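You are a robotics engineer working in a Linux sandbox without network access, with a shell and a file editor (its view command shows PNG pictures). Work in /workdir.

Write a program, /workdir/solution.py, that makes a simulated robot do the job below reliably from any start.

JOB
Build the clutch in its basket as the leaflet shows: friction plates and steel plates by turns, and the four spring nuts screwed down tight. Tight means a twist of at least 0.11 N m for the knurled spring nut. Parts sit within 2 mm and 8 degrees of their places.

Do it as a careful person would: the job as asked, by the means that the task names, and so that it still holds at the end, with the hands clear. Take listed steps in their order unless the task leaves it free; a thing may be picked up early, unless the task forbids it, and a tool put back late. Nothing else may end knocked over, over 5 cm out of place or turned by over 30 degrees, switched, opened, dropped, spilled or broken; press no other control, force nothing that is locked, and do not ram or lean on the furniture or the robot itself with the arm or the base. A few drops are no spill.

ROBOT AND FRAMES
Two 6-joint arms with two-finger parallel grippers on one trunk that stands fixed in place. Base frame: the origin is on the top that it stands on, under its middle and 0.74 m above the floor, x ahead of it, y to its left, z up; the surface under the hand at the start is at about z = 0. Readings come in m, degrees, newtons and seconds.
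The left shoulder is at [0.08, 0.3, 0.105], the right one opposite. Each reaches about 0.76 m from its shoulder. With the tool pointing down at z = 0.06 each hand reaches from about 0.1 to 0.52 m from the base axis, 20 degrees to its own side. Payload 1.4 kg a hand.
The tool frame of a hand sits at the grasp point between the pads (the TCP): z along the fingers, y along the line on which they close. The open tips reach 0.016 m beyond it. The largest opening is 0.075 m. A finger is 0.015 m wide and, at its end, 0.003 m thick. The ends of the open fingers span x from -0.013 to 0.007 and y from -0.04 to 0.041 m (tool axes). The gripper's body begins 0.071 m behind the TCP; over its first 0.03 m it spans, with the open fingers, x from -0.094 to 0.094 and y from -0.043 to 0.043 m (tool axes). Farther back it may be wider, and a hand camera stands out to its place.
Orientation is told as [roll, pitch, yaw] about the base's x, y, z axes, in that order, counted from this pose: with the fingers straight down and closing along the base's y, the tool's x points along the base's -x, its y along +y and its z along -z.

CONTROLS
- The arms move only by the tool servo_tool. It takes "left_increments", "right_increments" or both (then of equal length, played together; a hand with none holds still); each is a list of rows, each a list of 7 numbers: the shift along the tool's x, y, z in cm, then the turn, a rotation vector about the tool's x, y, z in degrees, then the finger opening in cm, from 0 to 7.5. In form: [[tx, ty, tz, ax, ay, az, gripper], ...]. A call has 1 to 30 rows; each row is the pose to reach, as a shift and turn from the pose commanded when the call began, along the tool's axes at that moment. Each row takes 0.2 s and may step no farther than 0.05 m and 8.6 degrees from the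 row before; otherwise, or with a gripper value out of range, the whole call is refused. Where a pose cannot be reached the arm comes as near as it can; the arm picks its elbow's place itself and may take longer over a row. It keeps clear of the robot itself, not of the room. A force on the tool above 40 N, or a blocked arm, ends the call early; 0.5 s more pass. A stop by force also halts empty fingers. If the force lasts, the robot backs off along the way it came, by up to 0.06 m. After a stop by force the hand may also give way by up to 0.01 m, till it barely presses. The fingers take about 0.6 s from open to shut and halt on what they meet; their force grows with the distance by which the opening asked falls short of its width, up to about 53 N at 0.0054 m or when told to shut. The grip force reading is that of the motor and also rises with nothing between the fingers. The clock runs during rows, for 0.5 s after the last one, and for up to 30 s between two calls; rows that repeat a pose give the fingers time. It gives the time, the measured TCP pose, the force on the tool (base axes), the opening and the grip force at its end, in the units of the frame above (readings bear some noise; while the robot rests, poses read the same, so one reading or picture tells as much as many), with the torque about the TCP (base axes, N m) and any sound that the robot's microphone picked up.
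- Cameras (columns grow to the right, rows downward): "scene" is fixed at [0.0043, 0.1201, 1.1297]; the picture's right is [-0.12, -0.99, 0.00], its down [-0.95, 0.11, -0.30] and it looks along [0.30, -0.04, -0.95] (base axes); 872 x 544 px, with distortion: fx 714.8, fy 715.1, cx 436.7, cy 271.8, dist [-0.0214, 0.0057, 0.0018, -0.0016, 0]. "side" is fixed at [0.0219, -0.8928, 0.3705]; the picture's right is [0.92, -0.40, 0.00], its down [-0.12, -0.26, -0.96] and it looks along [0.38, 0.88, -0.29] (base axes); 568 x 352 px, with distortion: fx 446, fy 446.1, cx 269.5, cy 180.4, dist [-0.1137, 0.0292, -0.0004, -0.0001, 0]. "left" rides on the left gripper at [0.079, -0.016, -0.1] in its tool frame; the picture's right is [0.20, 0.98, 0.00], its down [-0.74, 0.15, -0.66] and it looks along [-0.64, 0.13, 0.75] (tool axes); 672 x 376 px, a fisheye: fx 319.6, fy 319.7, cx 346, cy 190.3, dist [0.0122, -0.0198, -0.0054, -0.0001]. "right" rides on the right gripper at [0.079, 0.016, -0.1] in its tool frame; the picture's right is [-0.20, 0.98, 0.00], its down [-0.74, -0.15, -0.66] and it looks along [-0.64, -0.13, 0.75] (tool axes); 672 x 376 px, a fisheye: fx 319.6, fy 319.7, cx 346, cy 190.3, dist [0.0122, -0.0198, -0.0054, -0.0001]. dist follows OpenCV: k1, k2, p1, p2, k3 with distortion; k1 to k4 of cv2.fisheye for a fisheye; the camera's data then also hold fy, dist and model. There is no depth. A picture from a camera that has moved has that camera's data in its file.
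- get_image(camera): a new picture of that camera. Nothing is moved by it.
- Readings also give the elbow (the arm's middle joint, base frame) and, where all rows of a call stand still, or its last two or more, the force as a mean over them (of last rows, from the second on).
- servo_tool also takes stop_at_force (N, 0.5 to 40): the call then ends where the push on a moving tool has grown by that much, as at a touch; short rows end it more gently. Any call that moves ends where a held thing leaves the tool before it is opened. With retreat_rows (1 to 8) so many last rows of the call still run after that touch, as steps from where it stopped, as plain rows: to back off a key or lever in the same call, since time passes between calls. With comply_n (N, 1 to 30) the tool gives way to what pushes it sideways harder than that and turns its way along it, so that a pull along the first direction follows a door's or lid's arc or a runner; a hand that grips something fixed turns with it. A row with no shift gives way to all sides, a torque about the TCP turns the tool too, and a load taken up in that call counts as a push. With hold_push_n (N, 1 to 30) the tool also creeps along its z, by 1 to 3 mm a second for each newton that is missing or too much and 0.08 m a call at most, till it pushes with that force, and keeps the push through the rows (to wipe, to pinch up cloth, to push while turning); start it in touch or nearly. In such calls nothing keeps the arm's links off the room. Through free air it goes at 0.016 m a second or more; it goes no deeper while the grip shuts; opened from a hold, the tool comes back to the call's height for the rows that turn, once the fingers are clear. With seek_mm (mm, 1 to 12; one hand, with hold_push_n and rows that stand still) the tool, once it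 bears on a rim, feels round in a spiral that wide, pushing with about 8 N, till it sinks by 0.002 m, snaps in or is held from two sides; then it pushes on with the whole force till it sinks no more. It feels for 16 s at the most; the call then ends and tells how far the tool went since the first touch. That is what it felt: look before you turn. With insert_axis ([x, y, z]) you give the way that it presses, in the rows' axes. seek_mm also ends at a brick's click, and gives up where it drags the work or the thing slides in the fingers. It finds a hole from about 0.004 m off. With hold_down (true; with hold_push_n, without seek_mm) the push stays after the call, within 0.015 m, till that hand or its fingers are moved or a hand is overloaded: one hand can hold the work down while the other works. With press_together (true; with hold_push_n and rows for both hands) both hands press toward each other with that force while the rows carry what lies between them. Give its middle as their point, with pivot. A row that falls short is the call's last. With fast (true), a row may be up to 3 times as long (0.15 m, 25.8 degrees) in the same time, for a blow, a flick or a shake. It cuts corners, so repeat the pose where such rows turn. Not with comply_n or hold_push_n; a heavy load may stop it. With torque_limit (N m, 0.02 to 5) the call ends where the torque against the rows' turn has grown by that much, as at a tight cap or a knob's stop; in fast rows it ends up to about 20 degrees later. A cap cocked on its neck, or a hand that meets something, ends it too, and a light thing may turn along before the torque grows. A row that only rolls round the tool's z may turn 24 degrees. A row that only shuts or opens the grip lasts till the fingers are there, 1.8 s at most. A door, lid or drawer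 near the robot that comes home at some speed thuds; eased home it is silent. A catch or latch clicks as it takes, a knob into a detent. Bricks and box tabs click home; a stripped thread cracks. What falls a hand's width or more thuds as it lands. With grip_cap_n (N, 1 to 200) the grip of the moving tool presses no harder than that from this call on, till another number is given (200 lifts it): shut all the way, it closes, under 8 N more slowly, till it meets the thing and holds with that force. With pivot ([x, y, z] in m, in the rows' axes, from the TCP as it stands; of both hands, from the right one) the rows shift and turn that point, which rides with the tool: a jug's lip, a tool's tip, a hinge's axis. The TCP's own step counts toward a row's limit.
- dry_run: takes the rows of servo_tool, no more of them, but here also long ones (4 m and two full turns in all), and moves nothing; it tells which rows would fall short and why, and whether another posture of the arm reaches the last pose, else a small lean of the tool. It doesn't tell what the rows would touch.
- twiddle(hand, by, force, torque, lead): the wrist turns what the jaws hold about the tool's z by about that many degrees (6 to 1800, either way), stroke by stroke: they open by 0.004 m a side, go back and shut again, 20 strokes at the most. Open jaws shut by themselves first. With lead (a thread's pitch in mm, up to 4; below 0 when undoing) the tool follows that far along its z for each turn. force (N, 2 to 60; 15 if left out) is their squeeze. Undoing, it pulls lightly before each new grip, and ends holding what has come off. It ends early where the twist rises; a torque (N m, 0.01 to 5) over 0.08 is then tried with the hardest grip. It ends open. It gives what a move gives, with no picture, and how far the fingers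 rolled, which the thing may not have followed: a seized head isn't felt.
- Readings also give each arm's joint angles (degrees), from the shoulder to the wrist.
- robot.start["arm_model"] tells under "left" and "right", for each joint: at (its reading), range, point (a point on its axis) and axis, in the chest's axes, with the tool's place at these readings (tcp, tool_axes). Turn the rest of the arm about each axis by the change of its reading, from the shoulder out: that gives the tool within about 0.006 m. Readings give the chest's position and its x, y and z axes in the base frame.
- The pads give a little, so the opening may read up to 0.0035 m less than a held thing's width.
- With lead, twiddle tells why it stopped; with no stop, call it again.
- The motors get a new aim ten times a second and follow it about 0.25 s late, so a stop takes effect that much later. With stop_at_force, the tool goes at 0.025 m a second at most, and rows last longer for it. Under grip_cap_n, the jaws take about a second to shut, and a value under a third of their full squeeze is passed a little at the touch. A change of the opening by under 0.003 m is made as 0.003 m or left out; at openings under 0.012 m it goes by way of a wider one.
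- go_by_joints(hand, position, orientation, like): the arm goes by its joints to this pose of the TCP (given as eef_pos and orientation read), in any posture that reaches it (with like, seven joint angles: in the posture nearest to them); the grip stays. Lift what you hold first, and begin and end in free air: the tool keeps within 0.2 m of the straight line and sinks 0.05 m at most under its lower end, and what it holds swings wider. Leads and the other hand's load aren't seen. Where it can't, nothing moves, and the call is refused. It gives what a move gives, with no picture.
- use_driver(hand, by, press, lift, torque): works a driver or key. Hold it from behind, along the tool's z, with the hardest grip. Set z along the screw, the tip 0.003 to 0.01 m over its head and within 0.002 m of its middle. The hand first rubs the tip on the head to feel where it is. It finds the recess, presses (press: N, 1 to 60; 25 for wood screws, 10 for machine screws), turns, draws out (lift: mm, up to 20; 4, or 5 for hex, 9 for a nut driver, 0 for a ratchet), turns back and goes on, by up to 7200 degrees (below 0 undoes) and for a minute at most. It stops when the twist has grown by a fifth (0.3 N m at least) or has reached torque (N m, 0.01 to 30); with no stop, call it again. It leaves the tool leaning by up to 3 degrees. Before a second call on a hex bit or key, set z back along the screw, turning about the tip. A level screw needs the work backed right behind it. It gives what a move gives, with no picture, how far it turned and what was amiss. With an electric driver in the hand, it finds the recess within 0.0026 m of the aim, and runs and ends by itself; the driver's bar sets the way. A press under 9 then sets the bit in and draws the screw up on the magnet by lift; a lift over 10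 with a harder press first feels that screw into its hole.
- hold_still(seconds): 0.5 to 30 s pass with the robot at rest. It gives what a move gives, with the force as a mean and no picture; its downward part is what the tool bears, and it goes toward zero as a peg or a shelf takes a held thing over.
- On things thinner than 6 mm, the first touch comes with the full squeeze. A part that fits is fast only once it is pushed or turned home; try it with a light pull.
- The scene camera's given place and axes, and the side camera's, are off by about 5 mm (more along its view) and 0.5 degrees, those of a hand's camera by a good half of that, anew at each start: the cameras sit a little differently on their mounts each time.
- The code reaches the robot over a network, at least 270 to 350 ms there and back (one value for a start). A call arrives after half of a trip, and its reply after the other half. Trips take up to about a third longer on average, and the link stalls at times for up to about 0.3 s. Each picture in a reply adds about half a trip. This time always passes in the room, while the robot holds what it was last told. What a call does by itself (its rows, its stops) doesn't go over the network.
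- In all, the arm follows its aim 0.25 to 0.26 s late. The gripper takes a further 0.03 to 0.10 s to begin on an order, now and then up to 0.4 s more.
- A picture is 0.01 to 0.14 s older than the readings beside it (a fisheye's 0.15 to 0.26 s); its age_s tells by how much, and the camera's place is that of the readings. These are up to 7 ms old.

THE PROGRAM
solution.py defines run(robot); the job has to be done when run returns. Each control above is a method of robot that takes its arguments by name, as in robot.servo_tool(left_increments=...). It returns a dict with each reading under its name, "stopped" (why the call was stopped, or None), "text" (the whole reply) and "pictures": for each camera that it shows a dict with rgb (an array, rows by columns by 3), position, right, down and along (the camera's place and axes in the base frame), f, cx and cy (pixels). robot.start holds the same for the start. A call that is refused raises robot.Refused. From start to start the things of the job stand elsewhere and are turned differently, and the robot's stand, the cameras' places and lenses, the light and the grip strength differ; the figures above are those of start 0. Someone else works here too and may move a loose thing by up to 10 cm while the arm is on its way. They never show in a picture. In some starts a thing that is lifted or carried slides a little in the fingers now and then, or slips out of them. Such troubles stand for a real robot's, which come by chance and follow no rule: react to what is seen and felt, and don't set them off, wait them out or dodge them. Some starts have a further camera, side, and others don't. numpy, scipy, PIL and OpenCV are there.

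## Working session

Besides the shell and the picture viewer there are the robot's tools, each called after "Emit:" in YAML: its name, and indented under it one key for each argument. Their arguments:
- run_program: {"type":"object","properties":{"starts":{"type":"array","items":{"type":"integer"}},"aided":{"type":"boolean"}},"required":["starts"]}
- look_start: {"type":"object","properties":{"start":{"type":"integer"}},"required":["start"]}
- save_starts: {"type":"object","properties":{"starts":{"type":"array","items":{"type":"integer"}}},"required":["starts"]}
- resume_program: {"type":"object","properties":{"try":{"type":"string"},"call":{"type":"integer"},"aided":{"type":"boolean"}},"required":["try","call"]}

Start 0 reads:
time: 0.0
left_eef_pos: [0.3965, 0.2958, 0.1197]
left_orientation: [-0.4, 1.0, 0.0]
left_wrist_force: [0.4, 0.1, 0.1]
left_torque: [-0.04, -0.02, 0.01]
left_gripper_width: 0.0749
left_finger_force: 0.0
left_joint angles: [0.5, 25.3, 0.0, 74.9, 80.8, 89.6, 0.5]
left_elbow: [0.193, 0.2991, 0.3439]
right_eef_pos: [0.3954, -0.2957, 0.122]
right_orientation: [0.5, 2.1, 0.0]
right_wrist_force: [0.6, 0.2, -0.3]
right_torque: [0.01, -0.02, 0.01]
right_gripper_width: 0.0749
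right_finger_force: 0.0
right_joint angles: [0.4, 26.2, 0.0, 73.4, 82.5, 89.5, 0.5]
right_elbow: [0.1961, -0.2989, 0.342]
chest position: [0.0, -0.0, 0.1051]
chest axes: [[1.0, 0.0, 0.0], [0.0, 1.0, 0.0], [0.0, 0.0, 1.0]]
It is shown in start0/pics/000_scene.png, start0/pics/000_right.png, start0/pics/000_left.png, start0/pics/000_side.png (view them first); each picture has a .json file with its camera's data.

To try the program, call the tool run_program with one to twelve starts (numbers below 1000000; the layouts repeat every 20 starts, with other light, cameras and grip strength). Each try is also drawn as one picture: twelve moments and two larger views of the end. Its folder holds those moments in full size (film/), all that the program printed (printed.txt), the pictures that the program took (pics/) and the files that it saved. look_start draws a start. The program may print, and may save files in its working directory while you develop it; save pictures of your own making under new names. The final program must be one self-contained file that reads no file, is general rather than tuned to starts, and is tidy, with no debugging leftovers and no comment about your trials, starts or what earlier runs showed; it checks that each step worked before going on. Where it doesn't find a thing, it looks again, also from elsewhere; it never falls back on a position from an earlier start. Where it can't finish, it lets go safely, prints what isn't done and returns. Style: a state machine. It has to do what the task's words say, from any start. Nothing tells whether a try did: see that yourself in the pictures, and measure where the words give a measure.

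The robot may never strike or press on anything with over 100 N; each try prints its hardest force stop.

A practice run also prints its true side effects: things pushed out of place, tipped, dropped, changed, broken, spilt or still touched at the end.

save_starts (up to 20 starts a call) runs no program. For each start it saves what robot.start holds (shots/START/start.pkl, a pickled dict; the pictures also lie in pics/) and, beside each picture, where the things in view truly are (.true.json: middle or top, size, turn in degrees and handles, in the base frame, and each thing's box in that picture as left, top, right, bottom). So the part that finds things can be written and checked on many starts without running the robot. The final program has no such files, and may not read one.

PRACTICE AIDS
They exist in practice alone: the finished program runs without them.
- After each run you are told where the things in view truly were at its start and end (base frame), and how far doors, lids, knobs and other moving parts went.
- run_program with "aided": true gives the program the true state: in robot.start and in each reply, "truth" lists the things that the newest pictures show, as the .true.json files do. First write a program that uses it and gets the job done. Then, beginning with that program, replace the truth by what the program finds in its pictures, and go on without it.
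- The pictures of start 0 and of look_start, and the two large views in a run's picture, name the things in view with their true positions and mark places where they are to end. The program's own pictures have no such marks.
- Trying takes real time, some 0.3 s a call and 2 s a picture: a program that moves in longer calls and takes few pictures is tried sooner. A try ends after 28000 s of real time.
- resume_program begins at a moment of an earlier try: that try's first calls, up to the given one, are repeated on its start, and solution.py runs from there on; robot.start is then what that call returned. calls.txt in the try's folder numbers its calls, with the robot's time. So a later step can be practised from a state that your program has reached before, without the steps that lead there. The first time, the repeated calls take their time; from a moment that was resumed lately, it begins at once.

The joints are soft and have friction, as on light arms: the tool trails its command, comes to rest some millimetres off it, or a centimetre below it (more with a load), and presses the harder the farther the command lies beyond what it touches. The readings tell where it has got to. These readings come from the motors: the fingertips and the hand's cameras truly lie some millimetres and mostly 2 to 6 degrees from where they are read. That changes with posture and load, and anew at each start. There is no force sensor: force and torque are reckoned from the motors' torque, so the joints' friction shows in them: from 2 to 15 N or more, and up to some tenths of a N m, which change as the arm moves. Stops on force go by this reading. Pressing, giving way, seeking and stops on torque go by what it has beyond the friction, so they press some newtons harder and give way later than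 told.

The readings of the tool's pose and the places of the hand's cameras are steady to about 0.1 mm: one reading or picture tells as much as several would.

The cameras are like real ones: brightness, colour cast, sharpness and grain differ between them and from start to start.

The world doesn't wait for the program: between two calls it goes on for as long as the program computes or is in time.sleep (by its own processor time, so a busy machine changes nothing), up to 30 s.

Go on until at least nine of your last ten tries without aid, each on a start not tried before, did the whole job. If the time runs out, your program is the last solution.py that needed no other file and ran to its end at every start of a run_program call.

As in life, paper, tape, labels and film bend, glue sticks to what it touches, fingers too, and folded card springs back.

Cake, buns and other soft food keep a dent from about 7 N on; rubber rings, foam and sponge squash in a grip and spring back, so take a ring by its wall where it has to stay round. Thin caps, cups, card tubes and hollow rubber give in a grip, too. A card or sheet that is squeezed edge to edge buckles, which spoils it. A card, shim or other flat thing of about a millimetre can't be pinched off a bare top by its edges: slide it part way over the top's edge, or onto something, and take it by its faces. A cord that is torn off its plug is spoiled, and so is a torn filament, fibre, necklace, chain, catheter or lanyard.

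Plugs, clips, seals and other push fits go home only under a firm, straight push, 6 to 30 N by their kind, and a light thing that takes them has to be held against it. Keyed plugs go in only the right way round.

```bash
cd /workdir; ls -laR . | head -50; cat start0/pics/*.json; nproc; free -g; python3 -c "import cv2, scipy, numpy, sys; print(cv2.__version__, scipy.__version__, numpy.__version__, sys.version)"; pip list 2>/dev/null
```

```text
.:
total 16
drwxr-xr-x  4 agent agent 4096 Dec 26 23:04 .
drwxr-xr-x 22 root  root  4096 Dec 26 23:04 ..
drwxr-xr-x  2 agent agent 4096 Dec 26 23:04 pics
drwxr-xr-x  3 agent agent 4096 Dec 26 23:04 start0

./pics:
total 8
drwxr-xr-x 2 agent agent 4096 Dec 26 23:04 .
drwxr-xr-x 4 agent agent 4096 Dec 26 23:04 ..

./start0:
total 12
drwxr-xr-x 3 agent agent 4096 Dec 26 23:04 .
drwxr-xr-x 4 agent agent 4096 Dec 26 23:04 ..
drwxr-xr-x 2 agent agent 4096 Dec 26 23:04 pics

./start0/pics:
total 1704
drwxr-xr-x 2 agent agent   4096 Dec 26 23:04 .
drwxr-xr-x 3 agent agent   4096 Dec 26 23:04 ..
-rw-r--r-- 1 agent agent    274 Jan  1  1970 000_left.json
-rw-r--r-- 1 agent agent 402613 Jan  1  1970 000_left.png
-rw-r--r-- 1 agent agent    277 Jan  1  1970 000_right.json
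-rw-r--r-- 1 agent agent 342145 Jan  1  1970 000_right.png
-rw-r--r-- 1 agent agent    277 Jan  1  1970 000_scene.json
-rw-r--r-- 1 agent agent 661316 Jan  1  1970 000_scene.png
-rw-r--r-- 1 agent agent    279 Jan  1  1970 000_side.json
-rw-r--r-- 1 agent agent 303514 Jan  1  1970 000_side.png
{"position": [0.32, 0.2796, 0.2222], "right": [-0.2032, 0.9792, -0.0038], "down": [0.7497, 0.158, 0.6426], "along": [0.6298, 0.1277, -0.7662], "f": 319.6, "cx": 346.0, "cy": 190.3, "fy": 319.7, "dist": [0.0122, -0.0198, -0.0054, -0.0001], "model": "fisheye", "age_s": 0.174}{"position": [0.3196, -0.2801, 0.2243], "right": [0.2032, 0.9791, -0.0002], "down": [0.7611, -0.1578, 0.6291], "along": [0.6159, -0.128, -0.7774], "f": 319.6, "cx": 346.0, "cy": 190.3, "fy": 319.7, "dist": [0.0122, -0.0198, -0.0054, -0.0001], "model": "fisheye", "age_s": 0.25}{"position": [0.0043, 0.1201, 1.1297], "right": [-0.1187, -0.9929, 0.0], "down": [-0.9461, 0.1131, -0.3036], "along": [0.3015, -0.036, -0.9528], "f": 714.8, "cx": 436.7, "cy": 271.8, "fy": 715.1, "dist": [-0.0214, 0.0057, 0.0018, -0.0016, 0], "model": "radial", "age_s": 0.042}{"position": [0.0219, -0.8928, 0.3705], "right": [0.9167, -0.3995, 0.0], "down": [-0.1153, -0.2647, -0.9574], "along": [0.3825, 0.8777, -0.2887], "f": 446.0, "cx": 269.5, "cy": 180.4, "fy": 446.1, "dist": [-0.1137, 0.0292, -0.0004, -0.0001, 0], "model": "radial", "age_s": 0.047}2
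               total        used        free      shared  buff/cache   available
Mem:               3           0           3           0           0           3
Swap:              0           0           0
4.12.0 1.16.1 2.3.5 3.13.15 (main, Aug  5 2026, 12:25:43) [GCC 15.3.0]
```

View /workdir/start0/pics/000_scene.png

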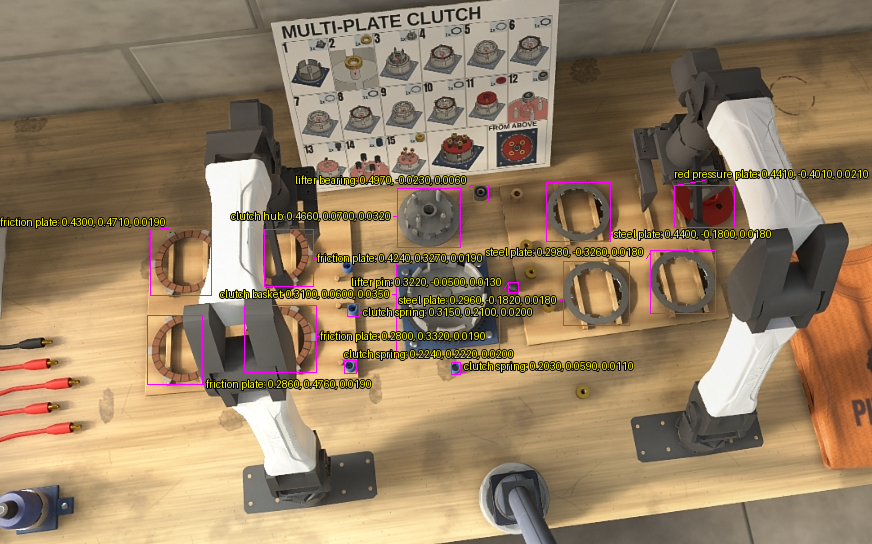

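View /workdir/start0/pics/000_right.png

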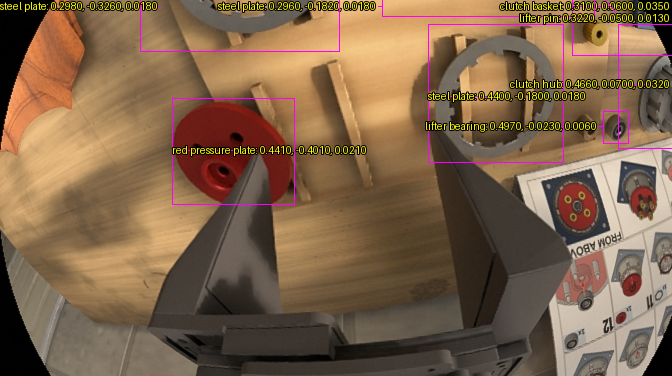

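View /workdir/start0/pics/000_left.png

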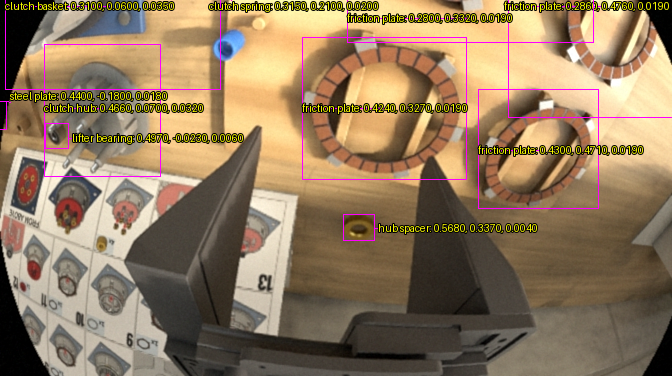

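View /workdir/start0/pics/000_side.png

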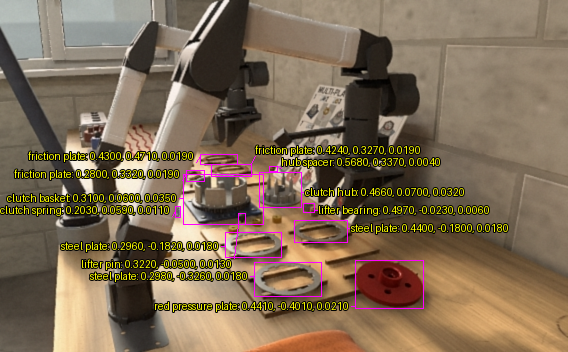

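Emit:
save_starts:
  starts: [0,1,2,3,4,5,6,7,8,9,10,11,12,13,14,15,16,17,18,19]

```text
shots/0: start.pkl, pics/000_scene.true.json, pics/000_right.true.json, pics/000_left.true.json, pics/000_side.true.json
shots/1: start.pkl, pics/000_scene.true.json, pics/000_right.true.json, pics/000_left.true.json, pics/000_side.true.json
shots/2: start.pkl, pics/000_scene.true.json, pics/000_right.true.json, pics/000_left.true.json, pics/000_side.true.json
shots/3: start.pkl, pics/000_scene.true.json, pics/000_right.true.json, pics/000_left.true.json, pics/000_side.true.json
shots/4: start.pkl, pics/000_scene.true.json, pics/000_right.true.json, pics/000_left.true.json, pics/000_side.true.json
shots/5: start.pkl, pics/000_scene.true.json, pics/000_right.true.json, pics/000_left.true.json, pics/000_side.true.json
shots/6: start.pkl, pics/000_scene.true.json, pics/000_right.true.json, pics/000_left.true.json, pics/000_side.true.json
shots/7: start.pkl, pics/000_scene.true.json, pics/000_right.true.json, pics/000_left.true.json, pics/000_side.true.json
shots/8: start.pkl, pics/000_scene.true.json, pics/000_right.true.json, pics/000_left.true.json, pics/000_side.true.json
shots/9: start.pkl, pics/000_scene.true.json, pics/000_right.true.json, pics/000_left.true.json, pics/000_side.true.json
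shots/10: start.pkl, pics/000_scene.true.json, pics/000_right.true.json, pics/000_left.true.json, pics/000_side.true.json
shots/11: start.pkl, pics/000_scene.true.json, pics/000_right.true.json, pics/000_left.true.json, pics/000_side.true.json
shots/12: start.pkl, pics/000_scene.true.json, pics/000_right.true.json, pics/000_left.true.json, pics/000_side.true.json
shots/13: start.pkl, pics/000_scene.true.json, pics/000_right.true.json, pics/000_left.true.json, pics/000_side.true.json
shots/14: start.pkl, pics/000_scene.true.json, pics/000_right.true.json, pics/000_left.true.json, pics/000_side.true.json
shots/15: start.pkl, pics/000_scene.true.json, pics/000_right.true.json, pics/000_left.true.json, pics/000_side.true.json
shots/16: start.pkl, pics/000_scene.true.json, pics/000_right.true.json, pics/000_left.true.json, pics/000_side.true.json
shots/17: start.pkl, pics/000_scene.true.json, pics/000_right.true.json, pics/000_left.true.json, pics/000_side.true.json
shots/18: start.pkl, pics/000_scene.true.json, pics/000_right.true.json, pics/000_left.true.json, pics/000_side.true.json
shots/19: start.pkl, pics/000_scene.true.json, pics/000_right.true.json, pics/000_left.true.json, pics/000_side.true.json
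```

```bash
cd /workdir; ls -R shots/0; cat shots/0/pics/*.true.json; python3 -c "
import pickle
s=pickle.load(open('shots/0/start.pkl','rb'))
for k,v in s.items():
    if k=='pictures':
        for c,p in v.items(): print(c,{a:(b if a!='rgb' else b.shape) for a,b in p.items()})
    else: print(k,':',v)
"
```

```text
shots/0:
pics
start.pkl

shots/0/pics:
000_left.json
000_left.png
000_left.true.json
000_right.json
000_right.png
000_right.true.json
000_scene.json
000_scene.png
000_scene.true.json
000_side.json
000_side.png
000_side.true.json
{"time_s": 0.0, "things": [{"name": "clutch basket", "centre": [0.31, 0.06, 0.035], "size": [0.15, 0.15, 0.07], "yaw": -90.0, "tilt": 0, "foot_top_z": [0.0, 0.07], "box": [5, -145, 220, 89]}, {"name": "hub spacer", "centre": [0.568, 0.337, 0.004], "size": [0.032, 0.032, 0.008], "yaw": 127.0, "tilt": 0, "foot_top_z": [0.0, 0.008], "box": [343, 214, 374, 240]}, {"name": "clutch hub", "centre": [0.466, 0.07, 0.032], "size": [0.106, 0.106, 0.064], "yaw": -87.0, "tilt": 0, "foot_top_z": [0.0, 0.064], "box": [44, 44, 160, 176]}, {"name": "friction plate", "centre": [0.286, 0.476, 0.019], "size": [0.12, 0.11, 0.003], "yaw": -92.0, "tilt": 0, "foot_top_z": [0.017, 0.02], "box": [508, -106, 693, 117]}, {"name": "steel plate", "centre": [0.296, -0.182, 0.018], "size": [0.106, 0.106, 0.002], "yaw": -89.0, "tilt": 0, "foot_top_z": [0.017, 0.019]}, {"name": "friction plate", "centre": [0.28, 0.332, 0.019], "size": [0.12, 0.11, 0.003], "yaw": -92.0, "tilt": 0, "foot_top_z": [0.017, 0.02], "box": [347, -162, 593, 42]}, {"name": "steel plate", "centre": [0.298, -0.326, 0.018], "size": [0.106, 0.106, 0.002], "yaw": -89.0, "tilt": 0, "foot_top_z": [0.017, 0.019]}, {"name": "friction plate", "centre": [0.43, 0.471, 0.019], "size": [0.12, 0.11, 0.003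], "yaw": -92.0, "tilt": 0, "foot_top_z": [0.017, 0.02], "box": [478, 89, 598, 208]}, {"name": "steel plate", "centre": [0.44, -0.18, 0.018], "size": [0.106, 0.106, 0.002], "yaw": -89.0, "tilt": 0, "foot_top_z": [0.017, 0.019], "box": [-2, 101, 6, 129]}, {"name": "friction plate", "centre": [0.424, 0.327, 0.019], "size": [0.12, 0.11, 0.003], "yaw": -92.0, "tilt": 0, "foot_top_z": [0.017, 0.02], "box": [302, 37, 466, 179]}, {"name": "red pressure plate", "centre": [0.441, -0.401, 0.021], "size": [0.106, 0.106, 0.024], "yaw": -87.0, "tilt": 10, "foot_top_z": [0.0, 0.043]}, {"name": "lifter bearing", "centre": [0.497, -0.023, 0.006], "size": [0.026, 0.026, 0.012], "yaw": -103.0, "tilt": 0, "foot_top_z": [0.0, 0.012], "box": [45, 123, 68, 148]}, {"name": "lifter pin", "centre": [0.322, -0.05, 0.013], "size": [0.015, 0.015, 0.026], "yaw": -128.0, "tilt": 0, "foot_top_z": [0.0, 0.026]}, {"name": "clutch spring", "centre": [0.224, 0.222, 0.02], "size": [0.016, 0.016, 0.022], "yaw": -34.0, "tilt": 0, "foot_top_z": [0.009, 0.032]}, {"name": "clutch spring", "centre": [0.203, 0.059, 0.011], "size": [0.016, 0.016, 0.022], "yaw": 91.0, "tilt": 0, "foot_top_z": [0.0, 0.023]}, {"name": "clutch spring", "centre": [0.315, 0.21, 0.02], "size": [0.016, 0.016, 0.022], "yaw": -26.0, "tilt": 0, "foot_top_z": [0.009, 0.032], "box": [209, -79, 254, -45]}]}{"time_s": 0.0, "things": [{"name": "clutch basket", "centre": [0.31, 0.06, 0.035], "size": [0.15, 0.15, 0.07], "yaw": -90.0, "tilt": 0, "foot_top_z": [0.0, 0.07], "box": [572, -96, 679, 55]}, {"name": "hub spacer", "centre": [0.568, 0.337, 0.004], "size": [0.032, 0.032, 0.008], "yaw": 127.0, "tilt": 0, "foot_top_z": [0.0, 0.008]}, {"name": "clutch hub", "centre": [0.466, 0.07, 0.032], "size": [0.106, 0.106, 0.064], "yaw": -87.0, "tilt": 0, "foot_top_z":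 [0.0, 0.064], "box": [618, 24, 696, 148]}, {"name": "friction plate", "centre": [0.286, 0.476, 0.019], "size": [0.12, 0.11, 0.003], "yaw": -92.0, "tilt": 0, "foot_top_z": [0.017, 0.02]}, {"name": "steel plate", "centre": [0.296, -0.182, 0.018], "size": [0.106, 0.106, 0.002], "yaw": -89.0, "tilt": 0, "foot_top_z": [0.017, 0.019], "box": [382, -161, 594, 16]}, {"name": "friction plate", "centre": [0.28, 0.332, 0.019], "size": [0.12, 0.11, 0.003], "yaw": -92.0, "tilt": 0, "foot_top_z": [0.017, 0.02]}, {"name": "steel plate", "centre": [0.298, -0.326, 0.018], "size": [0.106, 0.106, 0.002], "yaw": -89.0, "tilt": 0, "foot_top_z": [0.017, 0.019], "box": [140, -130, 339, 51]}, {"name": "friction plate", "centre": [0.43, 0.471, 0.019], "size": [0.12, 0.11, 0.003], "yaw": -92.0, "tilt": 0, "foot_top_z": [0.017, 0.02]}, {"name": "steel plate", "centre": [0.44, -0.18, 0.018], "size": [0.106, 0.106, 0.002], "yaw": -89.0, "tilt": 0, "foot_top_z": [0.017, 0.019], "box": [428, 24, 563, 162]}, {"name": "friction plate", "centre": [0.424, 0.327, 0.019], "size": [0.12, 0.11, 0.003], "yaw": -92.0, "tilt": 0, "foot_top_z": [0.017, 0.02]}, {"name": "red pressure plate", "centre": [0.441, -0.401, 0.021], "size": [0.106, 0.106, 0.024], "yaw": -87.0, "tilt": 10, "foot_top_z": [0.0, 0.043], "box": [172, 98, 294, 204]}, {"name": "lifter bearing", "centre": [0.497, -0.023, 0.006], "size": [0.026, 0.026, 0.012], "yaw": -103.0, "tilt": 0, "foot_top_z": [0.0, 0.012], "box": [603, 111, 628, 143]}, {"name": "lifter pin", "centre": [0.322, -0.05, 0.013], "size": [0.015, 0.015, 0.026], "yaw": -128.0, "tilt": 0, "foot_top_z": [0.0, 0.026], "box": [592, -63, 638, -17]}, {"name": "clutch spring", "centre": [0.224, 0.222, 0.02], "size": [0.016, 0.016, 0.022], "yaw": -34.0, "tilt": 0, "foot_top_z": [0.009, 0.032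]}, {"name": "clutch spring", "centre": [0.203, 0.059, 0.011], "size": [0.016, 0.016, 0.022], "yaw": 91.0, "tilt": 0, "foot_top_z": [0.0, 0.023]}, {"name": "clutch spring", "centre": [0.315, 0.21, 0.02], "size": [0.016, 0.016, 0.022], "yaw": -26.0, "tilt": 0, "foot_top_z": [0.009, 0.032]}]}{"time_s": 0.0, "things": [{"name": "clutch basket", "centre": [0.31, 0.06, 0.035], "size": [0.15, 0.15, 0.07], "yaw": -90.0, "tilt": 0, "foot_top_z": [0.0, 0.07], "box": [396, 255, 499, 355]}, {"name": "hub spacer", "centre": [0.568, 0.337, 0.004], "size": [0.032, 0.032, 0.008], "yaw": 127.0, "tilt": 0, "foot_top_z": [0.0, 0.008]}, {"name": "clutch hub", "centre": [0.466, 0.07, 0.032], "size": [0.106, 0.106, 0.064], "yaw": -87.0, "tilt": 0, "foot_top_z": [0.0, 0.064], "box": [397, 188, 460, 247]}, {"name": "friction plate", "centre": [0.286, 0.476, 0.019], "size": [0.12, 0.11, 0.003], "yaw": -92.0, "tilt": 0, "foot_top_z": [0.017, 0.02], "box": [147, 315, 202, 384]}, {"name": "steel plate", "centre": [0.296, -0.182, 0.018], "size": [0.106, 0.106, 0.002], "yaw": -89.0, "tilt": 0, "foot_top_z": [0.017, 0.019], "box": [563, 261, 629, 325]}, {"name": "friction plate", "centre": [0.28, 0.332, 0.019], "size": [0.12, 0.11, 0.003], "yaw": -92.0, "tilt": 0, "foot_top_z": [0.017, 0.02], "box": [244, 305, 316, 372]}, {"name": "steel plate", "centre": [0.298, -0.326, 0.018], "size": [0.106, 0.106, 0.002], "yaw": -89.0, "tilt": 0, "foot_top_z": [0.017, 0.019], "box": [650, 250, 715, 313]}, {"name": "friction plate", "centre": [0.43, 0.471, 0.019], "size": [0.12, 0.11, 0.003], "yaw": -92.0, "tilt": 0, "foot_top_z": [0.017, 0.02], "box": [150, 229, 211, 295]}, {"name": "steel plate", "centre": [0.44, -0.18, 0.018], "size": [0.106, 0.106, 0.002], "yaw": -89.0, "tilt": 0, "foot_top_z": [0.017, 0.019],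 "box": [546, 182, 610, 241]}, {"name": "friction plate", "centre": [0.424, 0.327, 0.019], "size": [0.12, 0.11, 0.003], "yaw": -92.0, "tilt": 0, "foot_top_z": [0.017, 0.02], "box": [264, 229, 313, 286]}, {"name": "red pressure plate", "centre": [0.441, -0.401, 0.021], "size": [0.106, 0.106, 0.024], "yaw": -87.0, "tilt": 10, "foot_top_z": [0.0, 0.043], "box": [674, 185, 734, 227]}, {"name": "lifter bearing", "centre": [0.497, -0.023, 0.006], "size": [0.026, 0.026, 0.012], "yaw": -103.0, "tilt": 0, "foot_top_z": [0.0, 0.012], "box": [473, 185, 488, 201]}, {"name": "lifter pin", "centre": [0.322, -0.05, 0.013], "size": [0.015, 0.015, 0.026], "yaw": -128.0, "tilt": 0, "foot_top_z": [0.0, 0.026], "box": [508, 282, 518, 292]}, {"name": "clutch spring", "centre": [0.224, 0.222, 0.02], "size": [0.016, 0.016, 0.022], "yaw": -34.0, "tilt": 0, "foot_top_z": [0.009, 0.032], "box": [344, 360, 356, 373]}, {"name": "clutch spring", "centre": [0.203, 0.059, 0.011], "size": [0.016, 0.016, 0.022], "yaw": 91.0, "tilt": 0, "foot_top_z": [0.0, 0.023], "box": [451, 362, 460, 374]}, {"name": "clutch spring", "centre": [0.315, 0.21, 0.02], "size": [0.016, 0.016, 0.022], "yaw": -26.0, "tilt": 0, "foot_top_z": [0.009, 0.032], "box": [347, 303, 359, 316]}]}{"time_s": 0.0, "things": [{"name": "clutch basket", "centre": [0.31, 0.06, 0.035], "size": [0.15, 0.15, 0.07], "yaw": -90.0, "tilt": 0, "foot_top_z": [0.0, 0.07], "box": [183, 174, 263, 224]}, {"name": "hub spacer", "centre": [0.568, 0.337, 0.004], "size": [0.032, 0.032, 0.008], "yaw": 127.0, "tilt": 0, "foot_top_z": [0.0, 0.008], "box": [269, 166, 277, 171]}, {"name": "clutch hub", "centre": [0.466, 0.07, 0.032], "size": [0.106, 0.106, 0.064], "yaw": -87.0, "tilt": 0, "foot_top_z": [0.0, 0.064], "box": [259, 172, 301, 207]}, {"name": "friction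 plate", "centre": [0.286, 0.476, 0.019], "size": [0.12, 0.11, 0.003], "yaw": -92.0, "tilt": 0, "foot_top_z": [0.017, 0.02]}, {"name": "steel plate", "centre": [0.296, -0.182, 0.018], "size": [0.106, 0.106, 0.002], "yaw": -89.0, "tilt": 0, "foot_top_z": [0.017, 0.019], "box": [225, 232, 281, 257]}, {"name": "friction plate", "centre": [0.28, 0.332, 0.019], "size": [0.12, 0.11, 0.003], "yaw": -92.0, "tilt": 0, "foot_top_z": [0.017, 0.02], "box": [186, 170, 204, 181]}, {"name": "steel plate", "centre": [0.298, -0.326, 0.018], "size": [0.106, 0.106, 0.002], "yaw": -89.0, "tilt": 0, "foot_top_z": [0.017, 0.019], "box": [254, 262, 321, 296]}, {"name": "friction plate", "centre": [0.43, 0.471, 0.019], "size": [0.12, 0.11, 0.003], "yaw": -92.0, "tilt": 0, "foot_top_z": [0.017, 0.02], "box": [200, 154, 237, 164]}, {"name": "steel plate", "centre": [0.44, -0.18, 0.018], "size": [0.106, 0.106, 0.002], "yaw": -89.0, "tilt": 0, "foot_top_z": [0.017, 0.019], "box": [294, 220, 347, 242]}, {"name": "friction plate", "centre": [0.424, 0.327, 0.019], "size": [0.12, 0.11, 0.003], "yaw": -92.0, "tilt": 0, "foot_top_z": [0.017, 0.02], "box": [211, 164, 251, 176]}, {"name": "red pressure plate", "centre": [0.441, -0.401, 0.021], "size": [0.106, 0.106, 0.024], "yaw": -87.0, "tilt": 10, "foot_top_z": [0.0, 0.043], "box": [355, 260, 423, 308]}, {"name": "lifter bearing", "centre": [0.497, -0.023, 0.006], "size": [0.026, 0.026, 0.012], "yaw": -103.0, "tilt": 0, "foot_top_z": [0.0, 0.012], "box": [303, 203, 314, 212]}, {"name": "lifter pin", "centre": [0.322, -0.05, 0.013], "size": [0.015, 0.015, 0.026], "yaw": -128.0, "tilt": 0, "foot_top_z": [0.0, 0.026], "box": [238, 213, 245, 224]}, {"name": "clutch spring", "centre": [0.224, 0.222, 0.02], "size": [0.016, 0.016, 0.022], "yaw": -34.0, "tilt":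 0, "foot_top_z": [0.009, 0.032]}, {"name": "clutch spring", "centre": [0.203, 0.059, 0.011], "size": [0.016, 0.016, 0.022], "yaw": 91.0, "tilt": 0, "foot_top_z": [0.0, 0.023], "box": [175, 206, 180, 217]}, {"name": "clutch spring", "centre": [0.315, 0.21, 0.02], "size": [0.016, 0.016, 0.022], "yaw": -26.0, "tilt": 0, "foot_top_z": [0.009, 0.032]}]}stopped : None
text : time: 0.0
left_eef_pos: [0.3965, 0.2958, 0.1197]
left_orientation: [-0.4, 1.0, 0.0]
left_wrist_force: [0.4, 0.1, 0.1]
left_torque: [-0.04, -0.02, 0.01]
left_gripper_width: 0.0749
left_finger_force: 0.0
left_joint angles: [0.5, 25.3, 0.0, 74.9, 80.8, 89.6, 0.5]
left_elbow: [0.193, 0.2991, 0.3439]
right_eef_pos: [0.3954, -0.2957, 0.122]
right_orientation: [0.5, 2.1, 0.0]
right_wrist_force: [0.6, 0.2, -0.3]
right_torque: [0.01, -0.02, 0.01]
right_gripper_width: 0.0749
right_finger_force: 0.0
right_joint angles: [0.4, 26.2, 0.0, 73.4, 82.5, 89.5, 0.5]
right_elbow: [0.1961, -0.2989, 0.342]
chest position: [0.0, -0.0, 0.1051]
chest axes: [[1.0, 0.0, 0.0], [0.0, 1.0, 0.0], [0.0, 0.0, 1.0]]
time : 0.0
left_eef_pos : [0.3965, 0.2958, 0.1197]
left_orientation : [-0.4, 1.0, 0.0]
left_wrist_force : [0.4, 0.1, 0.1]
left_torque : [-0.04, -0.02, 0.01]
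left_gripper_width : 0.0749
left_finger_force : 0.0
left_joint angles : [0.5, 25.3, 0.0, 74.9, 80.8, 89.6, 0.5]
left_elbow : [0.193, 0.2991, 0.3439]
right_eef_pos : [0.3954, -0.2957, 0.122]
right_orientation : [0.5, 2.1, 0.0]
right_wrist_force : [0.6, 0.2, -0.3]
right_torque : [0.01, -0.02, 0.01]
right_gripper_width : 0.0749
right_finger_force : 0.0
right_joint angles : [0.4, 26.2, 0.0, 73.4, 82.5, 89.5, 0.5]
right_elbow : [0.1961, -0.2989, 0.342]
chest position : [0.0, -0.0, 0.1051]
chest axes : [[1.0, 0.0, 0.0], [0.0, 1.0, 0.0], [0.0, 0.0, 1.0]]
scene {'position': array([0.0043, 0.1201, 1.1297]), 'right': array([-0.1187, -0.9929,  0.    ]), 'down': array([-0.9461,  0.1131, -0.3036]), 'along': array([ 0.3015, -0.036 , -0.9528]), 'f': 714.8, 'cx': 436.7, 'cy': 271.8, 'fy': 715.1, 'dist': array([-0.0214,  0.0057,  0.0018, -0.0016,  0.    ]), 'model': 'radial', 'age_s': 0.042, 'rgb': (544, 872, 3)}
right {'position': array([ 0.3196, -0.2801,  0.2243]), 'right': array([ 2.032e-01,  9.791e-01, -2.000e-04]), 'down': array([ 0.7611, -0.1578,  0.6291]), 'along': array([ 0.6159, -0.128 , -0.7774]), 'f': 319.6, 'cx': 346.0, 'cy': 190.3, 'fy': 319.7, 'dist': array([ 0.0122, -0.0198, -0.0054, -0.0001]), 'model': 'fisheye', 'age_s': 0.25, 'rgb': (376, 672, 3)}
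left {'position': array([0.32  , 0.2796, 0.2222]), 'right': array([-0.2032,  0.9792, -0.0038]), 'down': array([0.7497, 0.158 , 0.6426]), 'along': array([ 0.6298,  0.1277, -0.7662]), 'f': 319.6, 'cx': 346.0, 'cy': 190.3, 'fy': 319.7, 'dist': array([ 0.0122, -0.0198, -0.0054, -0.0001]), 'model': 'fisheye', 'age_s': 0.174, 'rgb': (376, 672, 3)}
side {'position': array([ 0.0219, -0.8928,  0.3705]), 'right': array([ 0.9167, -0.3995,  0.    ]), 'down': array([-0.1153, -0.2647, -0.9574]), 'along': array([ 0.3825,  0.8777, -0.2887]), 'f': 446.0, 'cx': 269.5, 'cy': 180.4, 'fy': 446.1, 'dist': array([-1.137e-01,  2.920e-02, -4.000e-04, -1.000e-04,  0.000e+00]), 'model': 'radial', 'age_s': 0.047, 'rgb': (352, 568, 3)}
arm_model : {'left': {'at': [0.47, 25.34, 0.0, 74.86, 80.8, 89.61, 0.47], 'range': [[-148.0, 173.0], [-88.0, 118.0], [0.0, 0.0], [2.0, 175.0], [-88.0, 88.0], [2.0, 178.0], [-118.0, 118.0]], 'point': [[0.06, 0.3, -0.0409], [0.08, 0.2998, 0.0], [0.08, 0.2998, 0.0], [0.193, 0.2989, 0.2386], [0.4447, 0.2968, 0.2543], [0.4829, 0.2966, 0.1796], [0.4428, 0.2966, 0.145]], 'axis': [[0.0, 0.0, -1.0], [0.0081, 1.0, 0.0], [0.0, 0.0, 0.0], [0.0081, 1.0, 0.0], [0.0081, 1.0, 0.0], [0.9998, -0.0081, -0.0175], [0.0175, 0.0067, 0.9998]], 'slides': [False, False, False, False, False, False, False], 'tcp': [0.3965, 0.2958, 0.0148], 'tool_axes': [[-0.9998, 0.0, 0.0175], [-0.0001, 1.0, -0.0067], [-0.0175, -0.0067, -0.9998]]}, 'right': {'at': [0.43, 26.15, 0.0, 73.4, 82.5, 89.53, 0.45], 'range': [[-148.0, 173.0], [-88.0, 118.0], [0.0, 0.0], [2.0, 175.0], [-88.0, 88.0], [2.0, 178.0], [-118.0, 118.0]], 'point': [[0.06, -0.3, -0.0409], [0.08, -0.2998, 0.0], [0.08, -0.2998, 0.0], [0.1964, -0.2989, 0.237], [0.4479, -0.297, 0.2555], [0.4847, -0.2968, 0.1802], [0.444, -0.2968, 0.1463]], 'axis': [[0.0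, 0.0, 1.0], [-0.0076, 1.0, 0.0], [0.0, 0.0, 0.0], [-0.0076, 1.0, 0.0], [-0.0076, 1.0, 0.0], [-0.9993, -0.0076, 0.0357], [-0.0358, 0.0079, -0.9993]], 'slides': [False, False, False, False, False, False, False], 'tcp': [0.3954, -0.2957, 0.017], 'tool_axes': [[-0.9994, 0.0004, 0.0358], [0.0007, 1.0, 0.0079], [-0.0358, 0.0079, -0.9993]]}}
```

```bash
cd /workdir; mkdir -p tmp; cat > tmp/mont.py <<'E'
import pickle, cv2, numpy as np, json
for g in range(5):
    ims=[]
    for i in range(4*g,4*g+4):
        s=pickle.load(open(f'shots/{i}/start.pkl','rb'))
        im=s['pictures']['scene']['rgb'][:,:,::-1].copy()
        im=cv2.resize(im,(872,544))
        cv2.putText(im,str(i),(10,30),0,1,(0,0,255),2)
        ims.append(im)
    cv2.imwrite(f'tmp/m{g}.png',np.vstack([np.hstack(ims[:2]),np.hstack(ims[2:])]))
for i in range(20):
    s=pickle.load(open(f'shots/{i}/start.pkl','rb'))
    print('---',i,{c:p['rgb'].shape for c,p in s['pictures'].items()}, s['scene']['position'], s['scene']['f'], s['left_eef_pos'], s['right_eef_pos'], s['chest position'])
    t=json.load(open(f'shots/{i}/pics/000_scene.true.json'))
    for th in t['things']:
        print('   ',th['name'],th['centre'],th['size'],th['yaw'],th['tilt'],th['foot_top_z'], {k:v for k,v in th.items() if k not in('name','centre','size','yaw','tilt','foot_top_z','box')})
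E
python3 tmp/mont.py > tmp/all.txt; head -c 29000 tmp/all.txt
```

```text
Traceback (most recent call last):
  File "/workdir/tmp/mont.py", line 13, in <module>
    print('---',i,{c:p['rgb'].shape for c,p in s['pictures'].items()}, s['scene']['position'], s['scene']['f'], s['left_eef_pos'], s['right_eef_pos'], s['chest position'])
                                                                       ~^^^^^^^^^
KeyError: 'scene'
```

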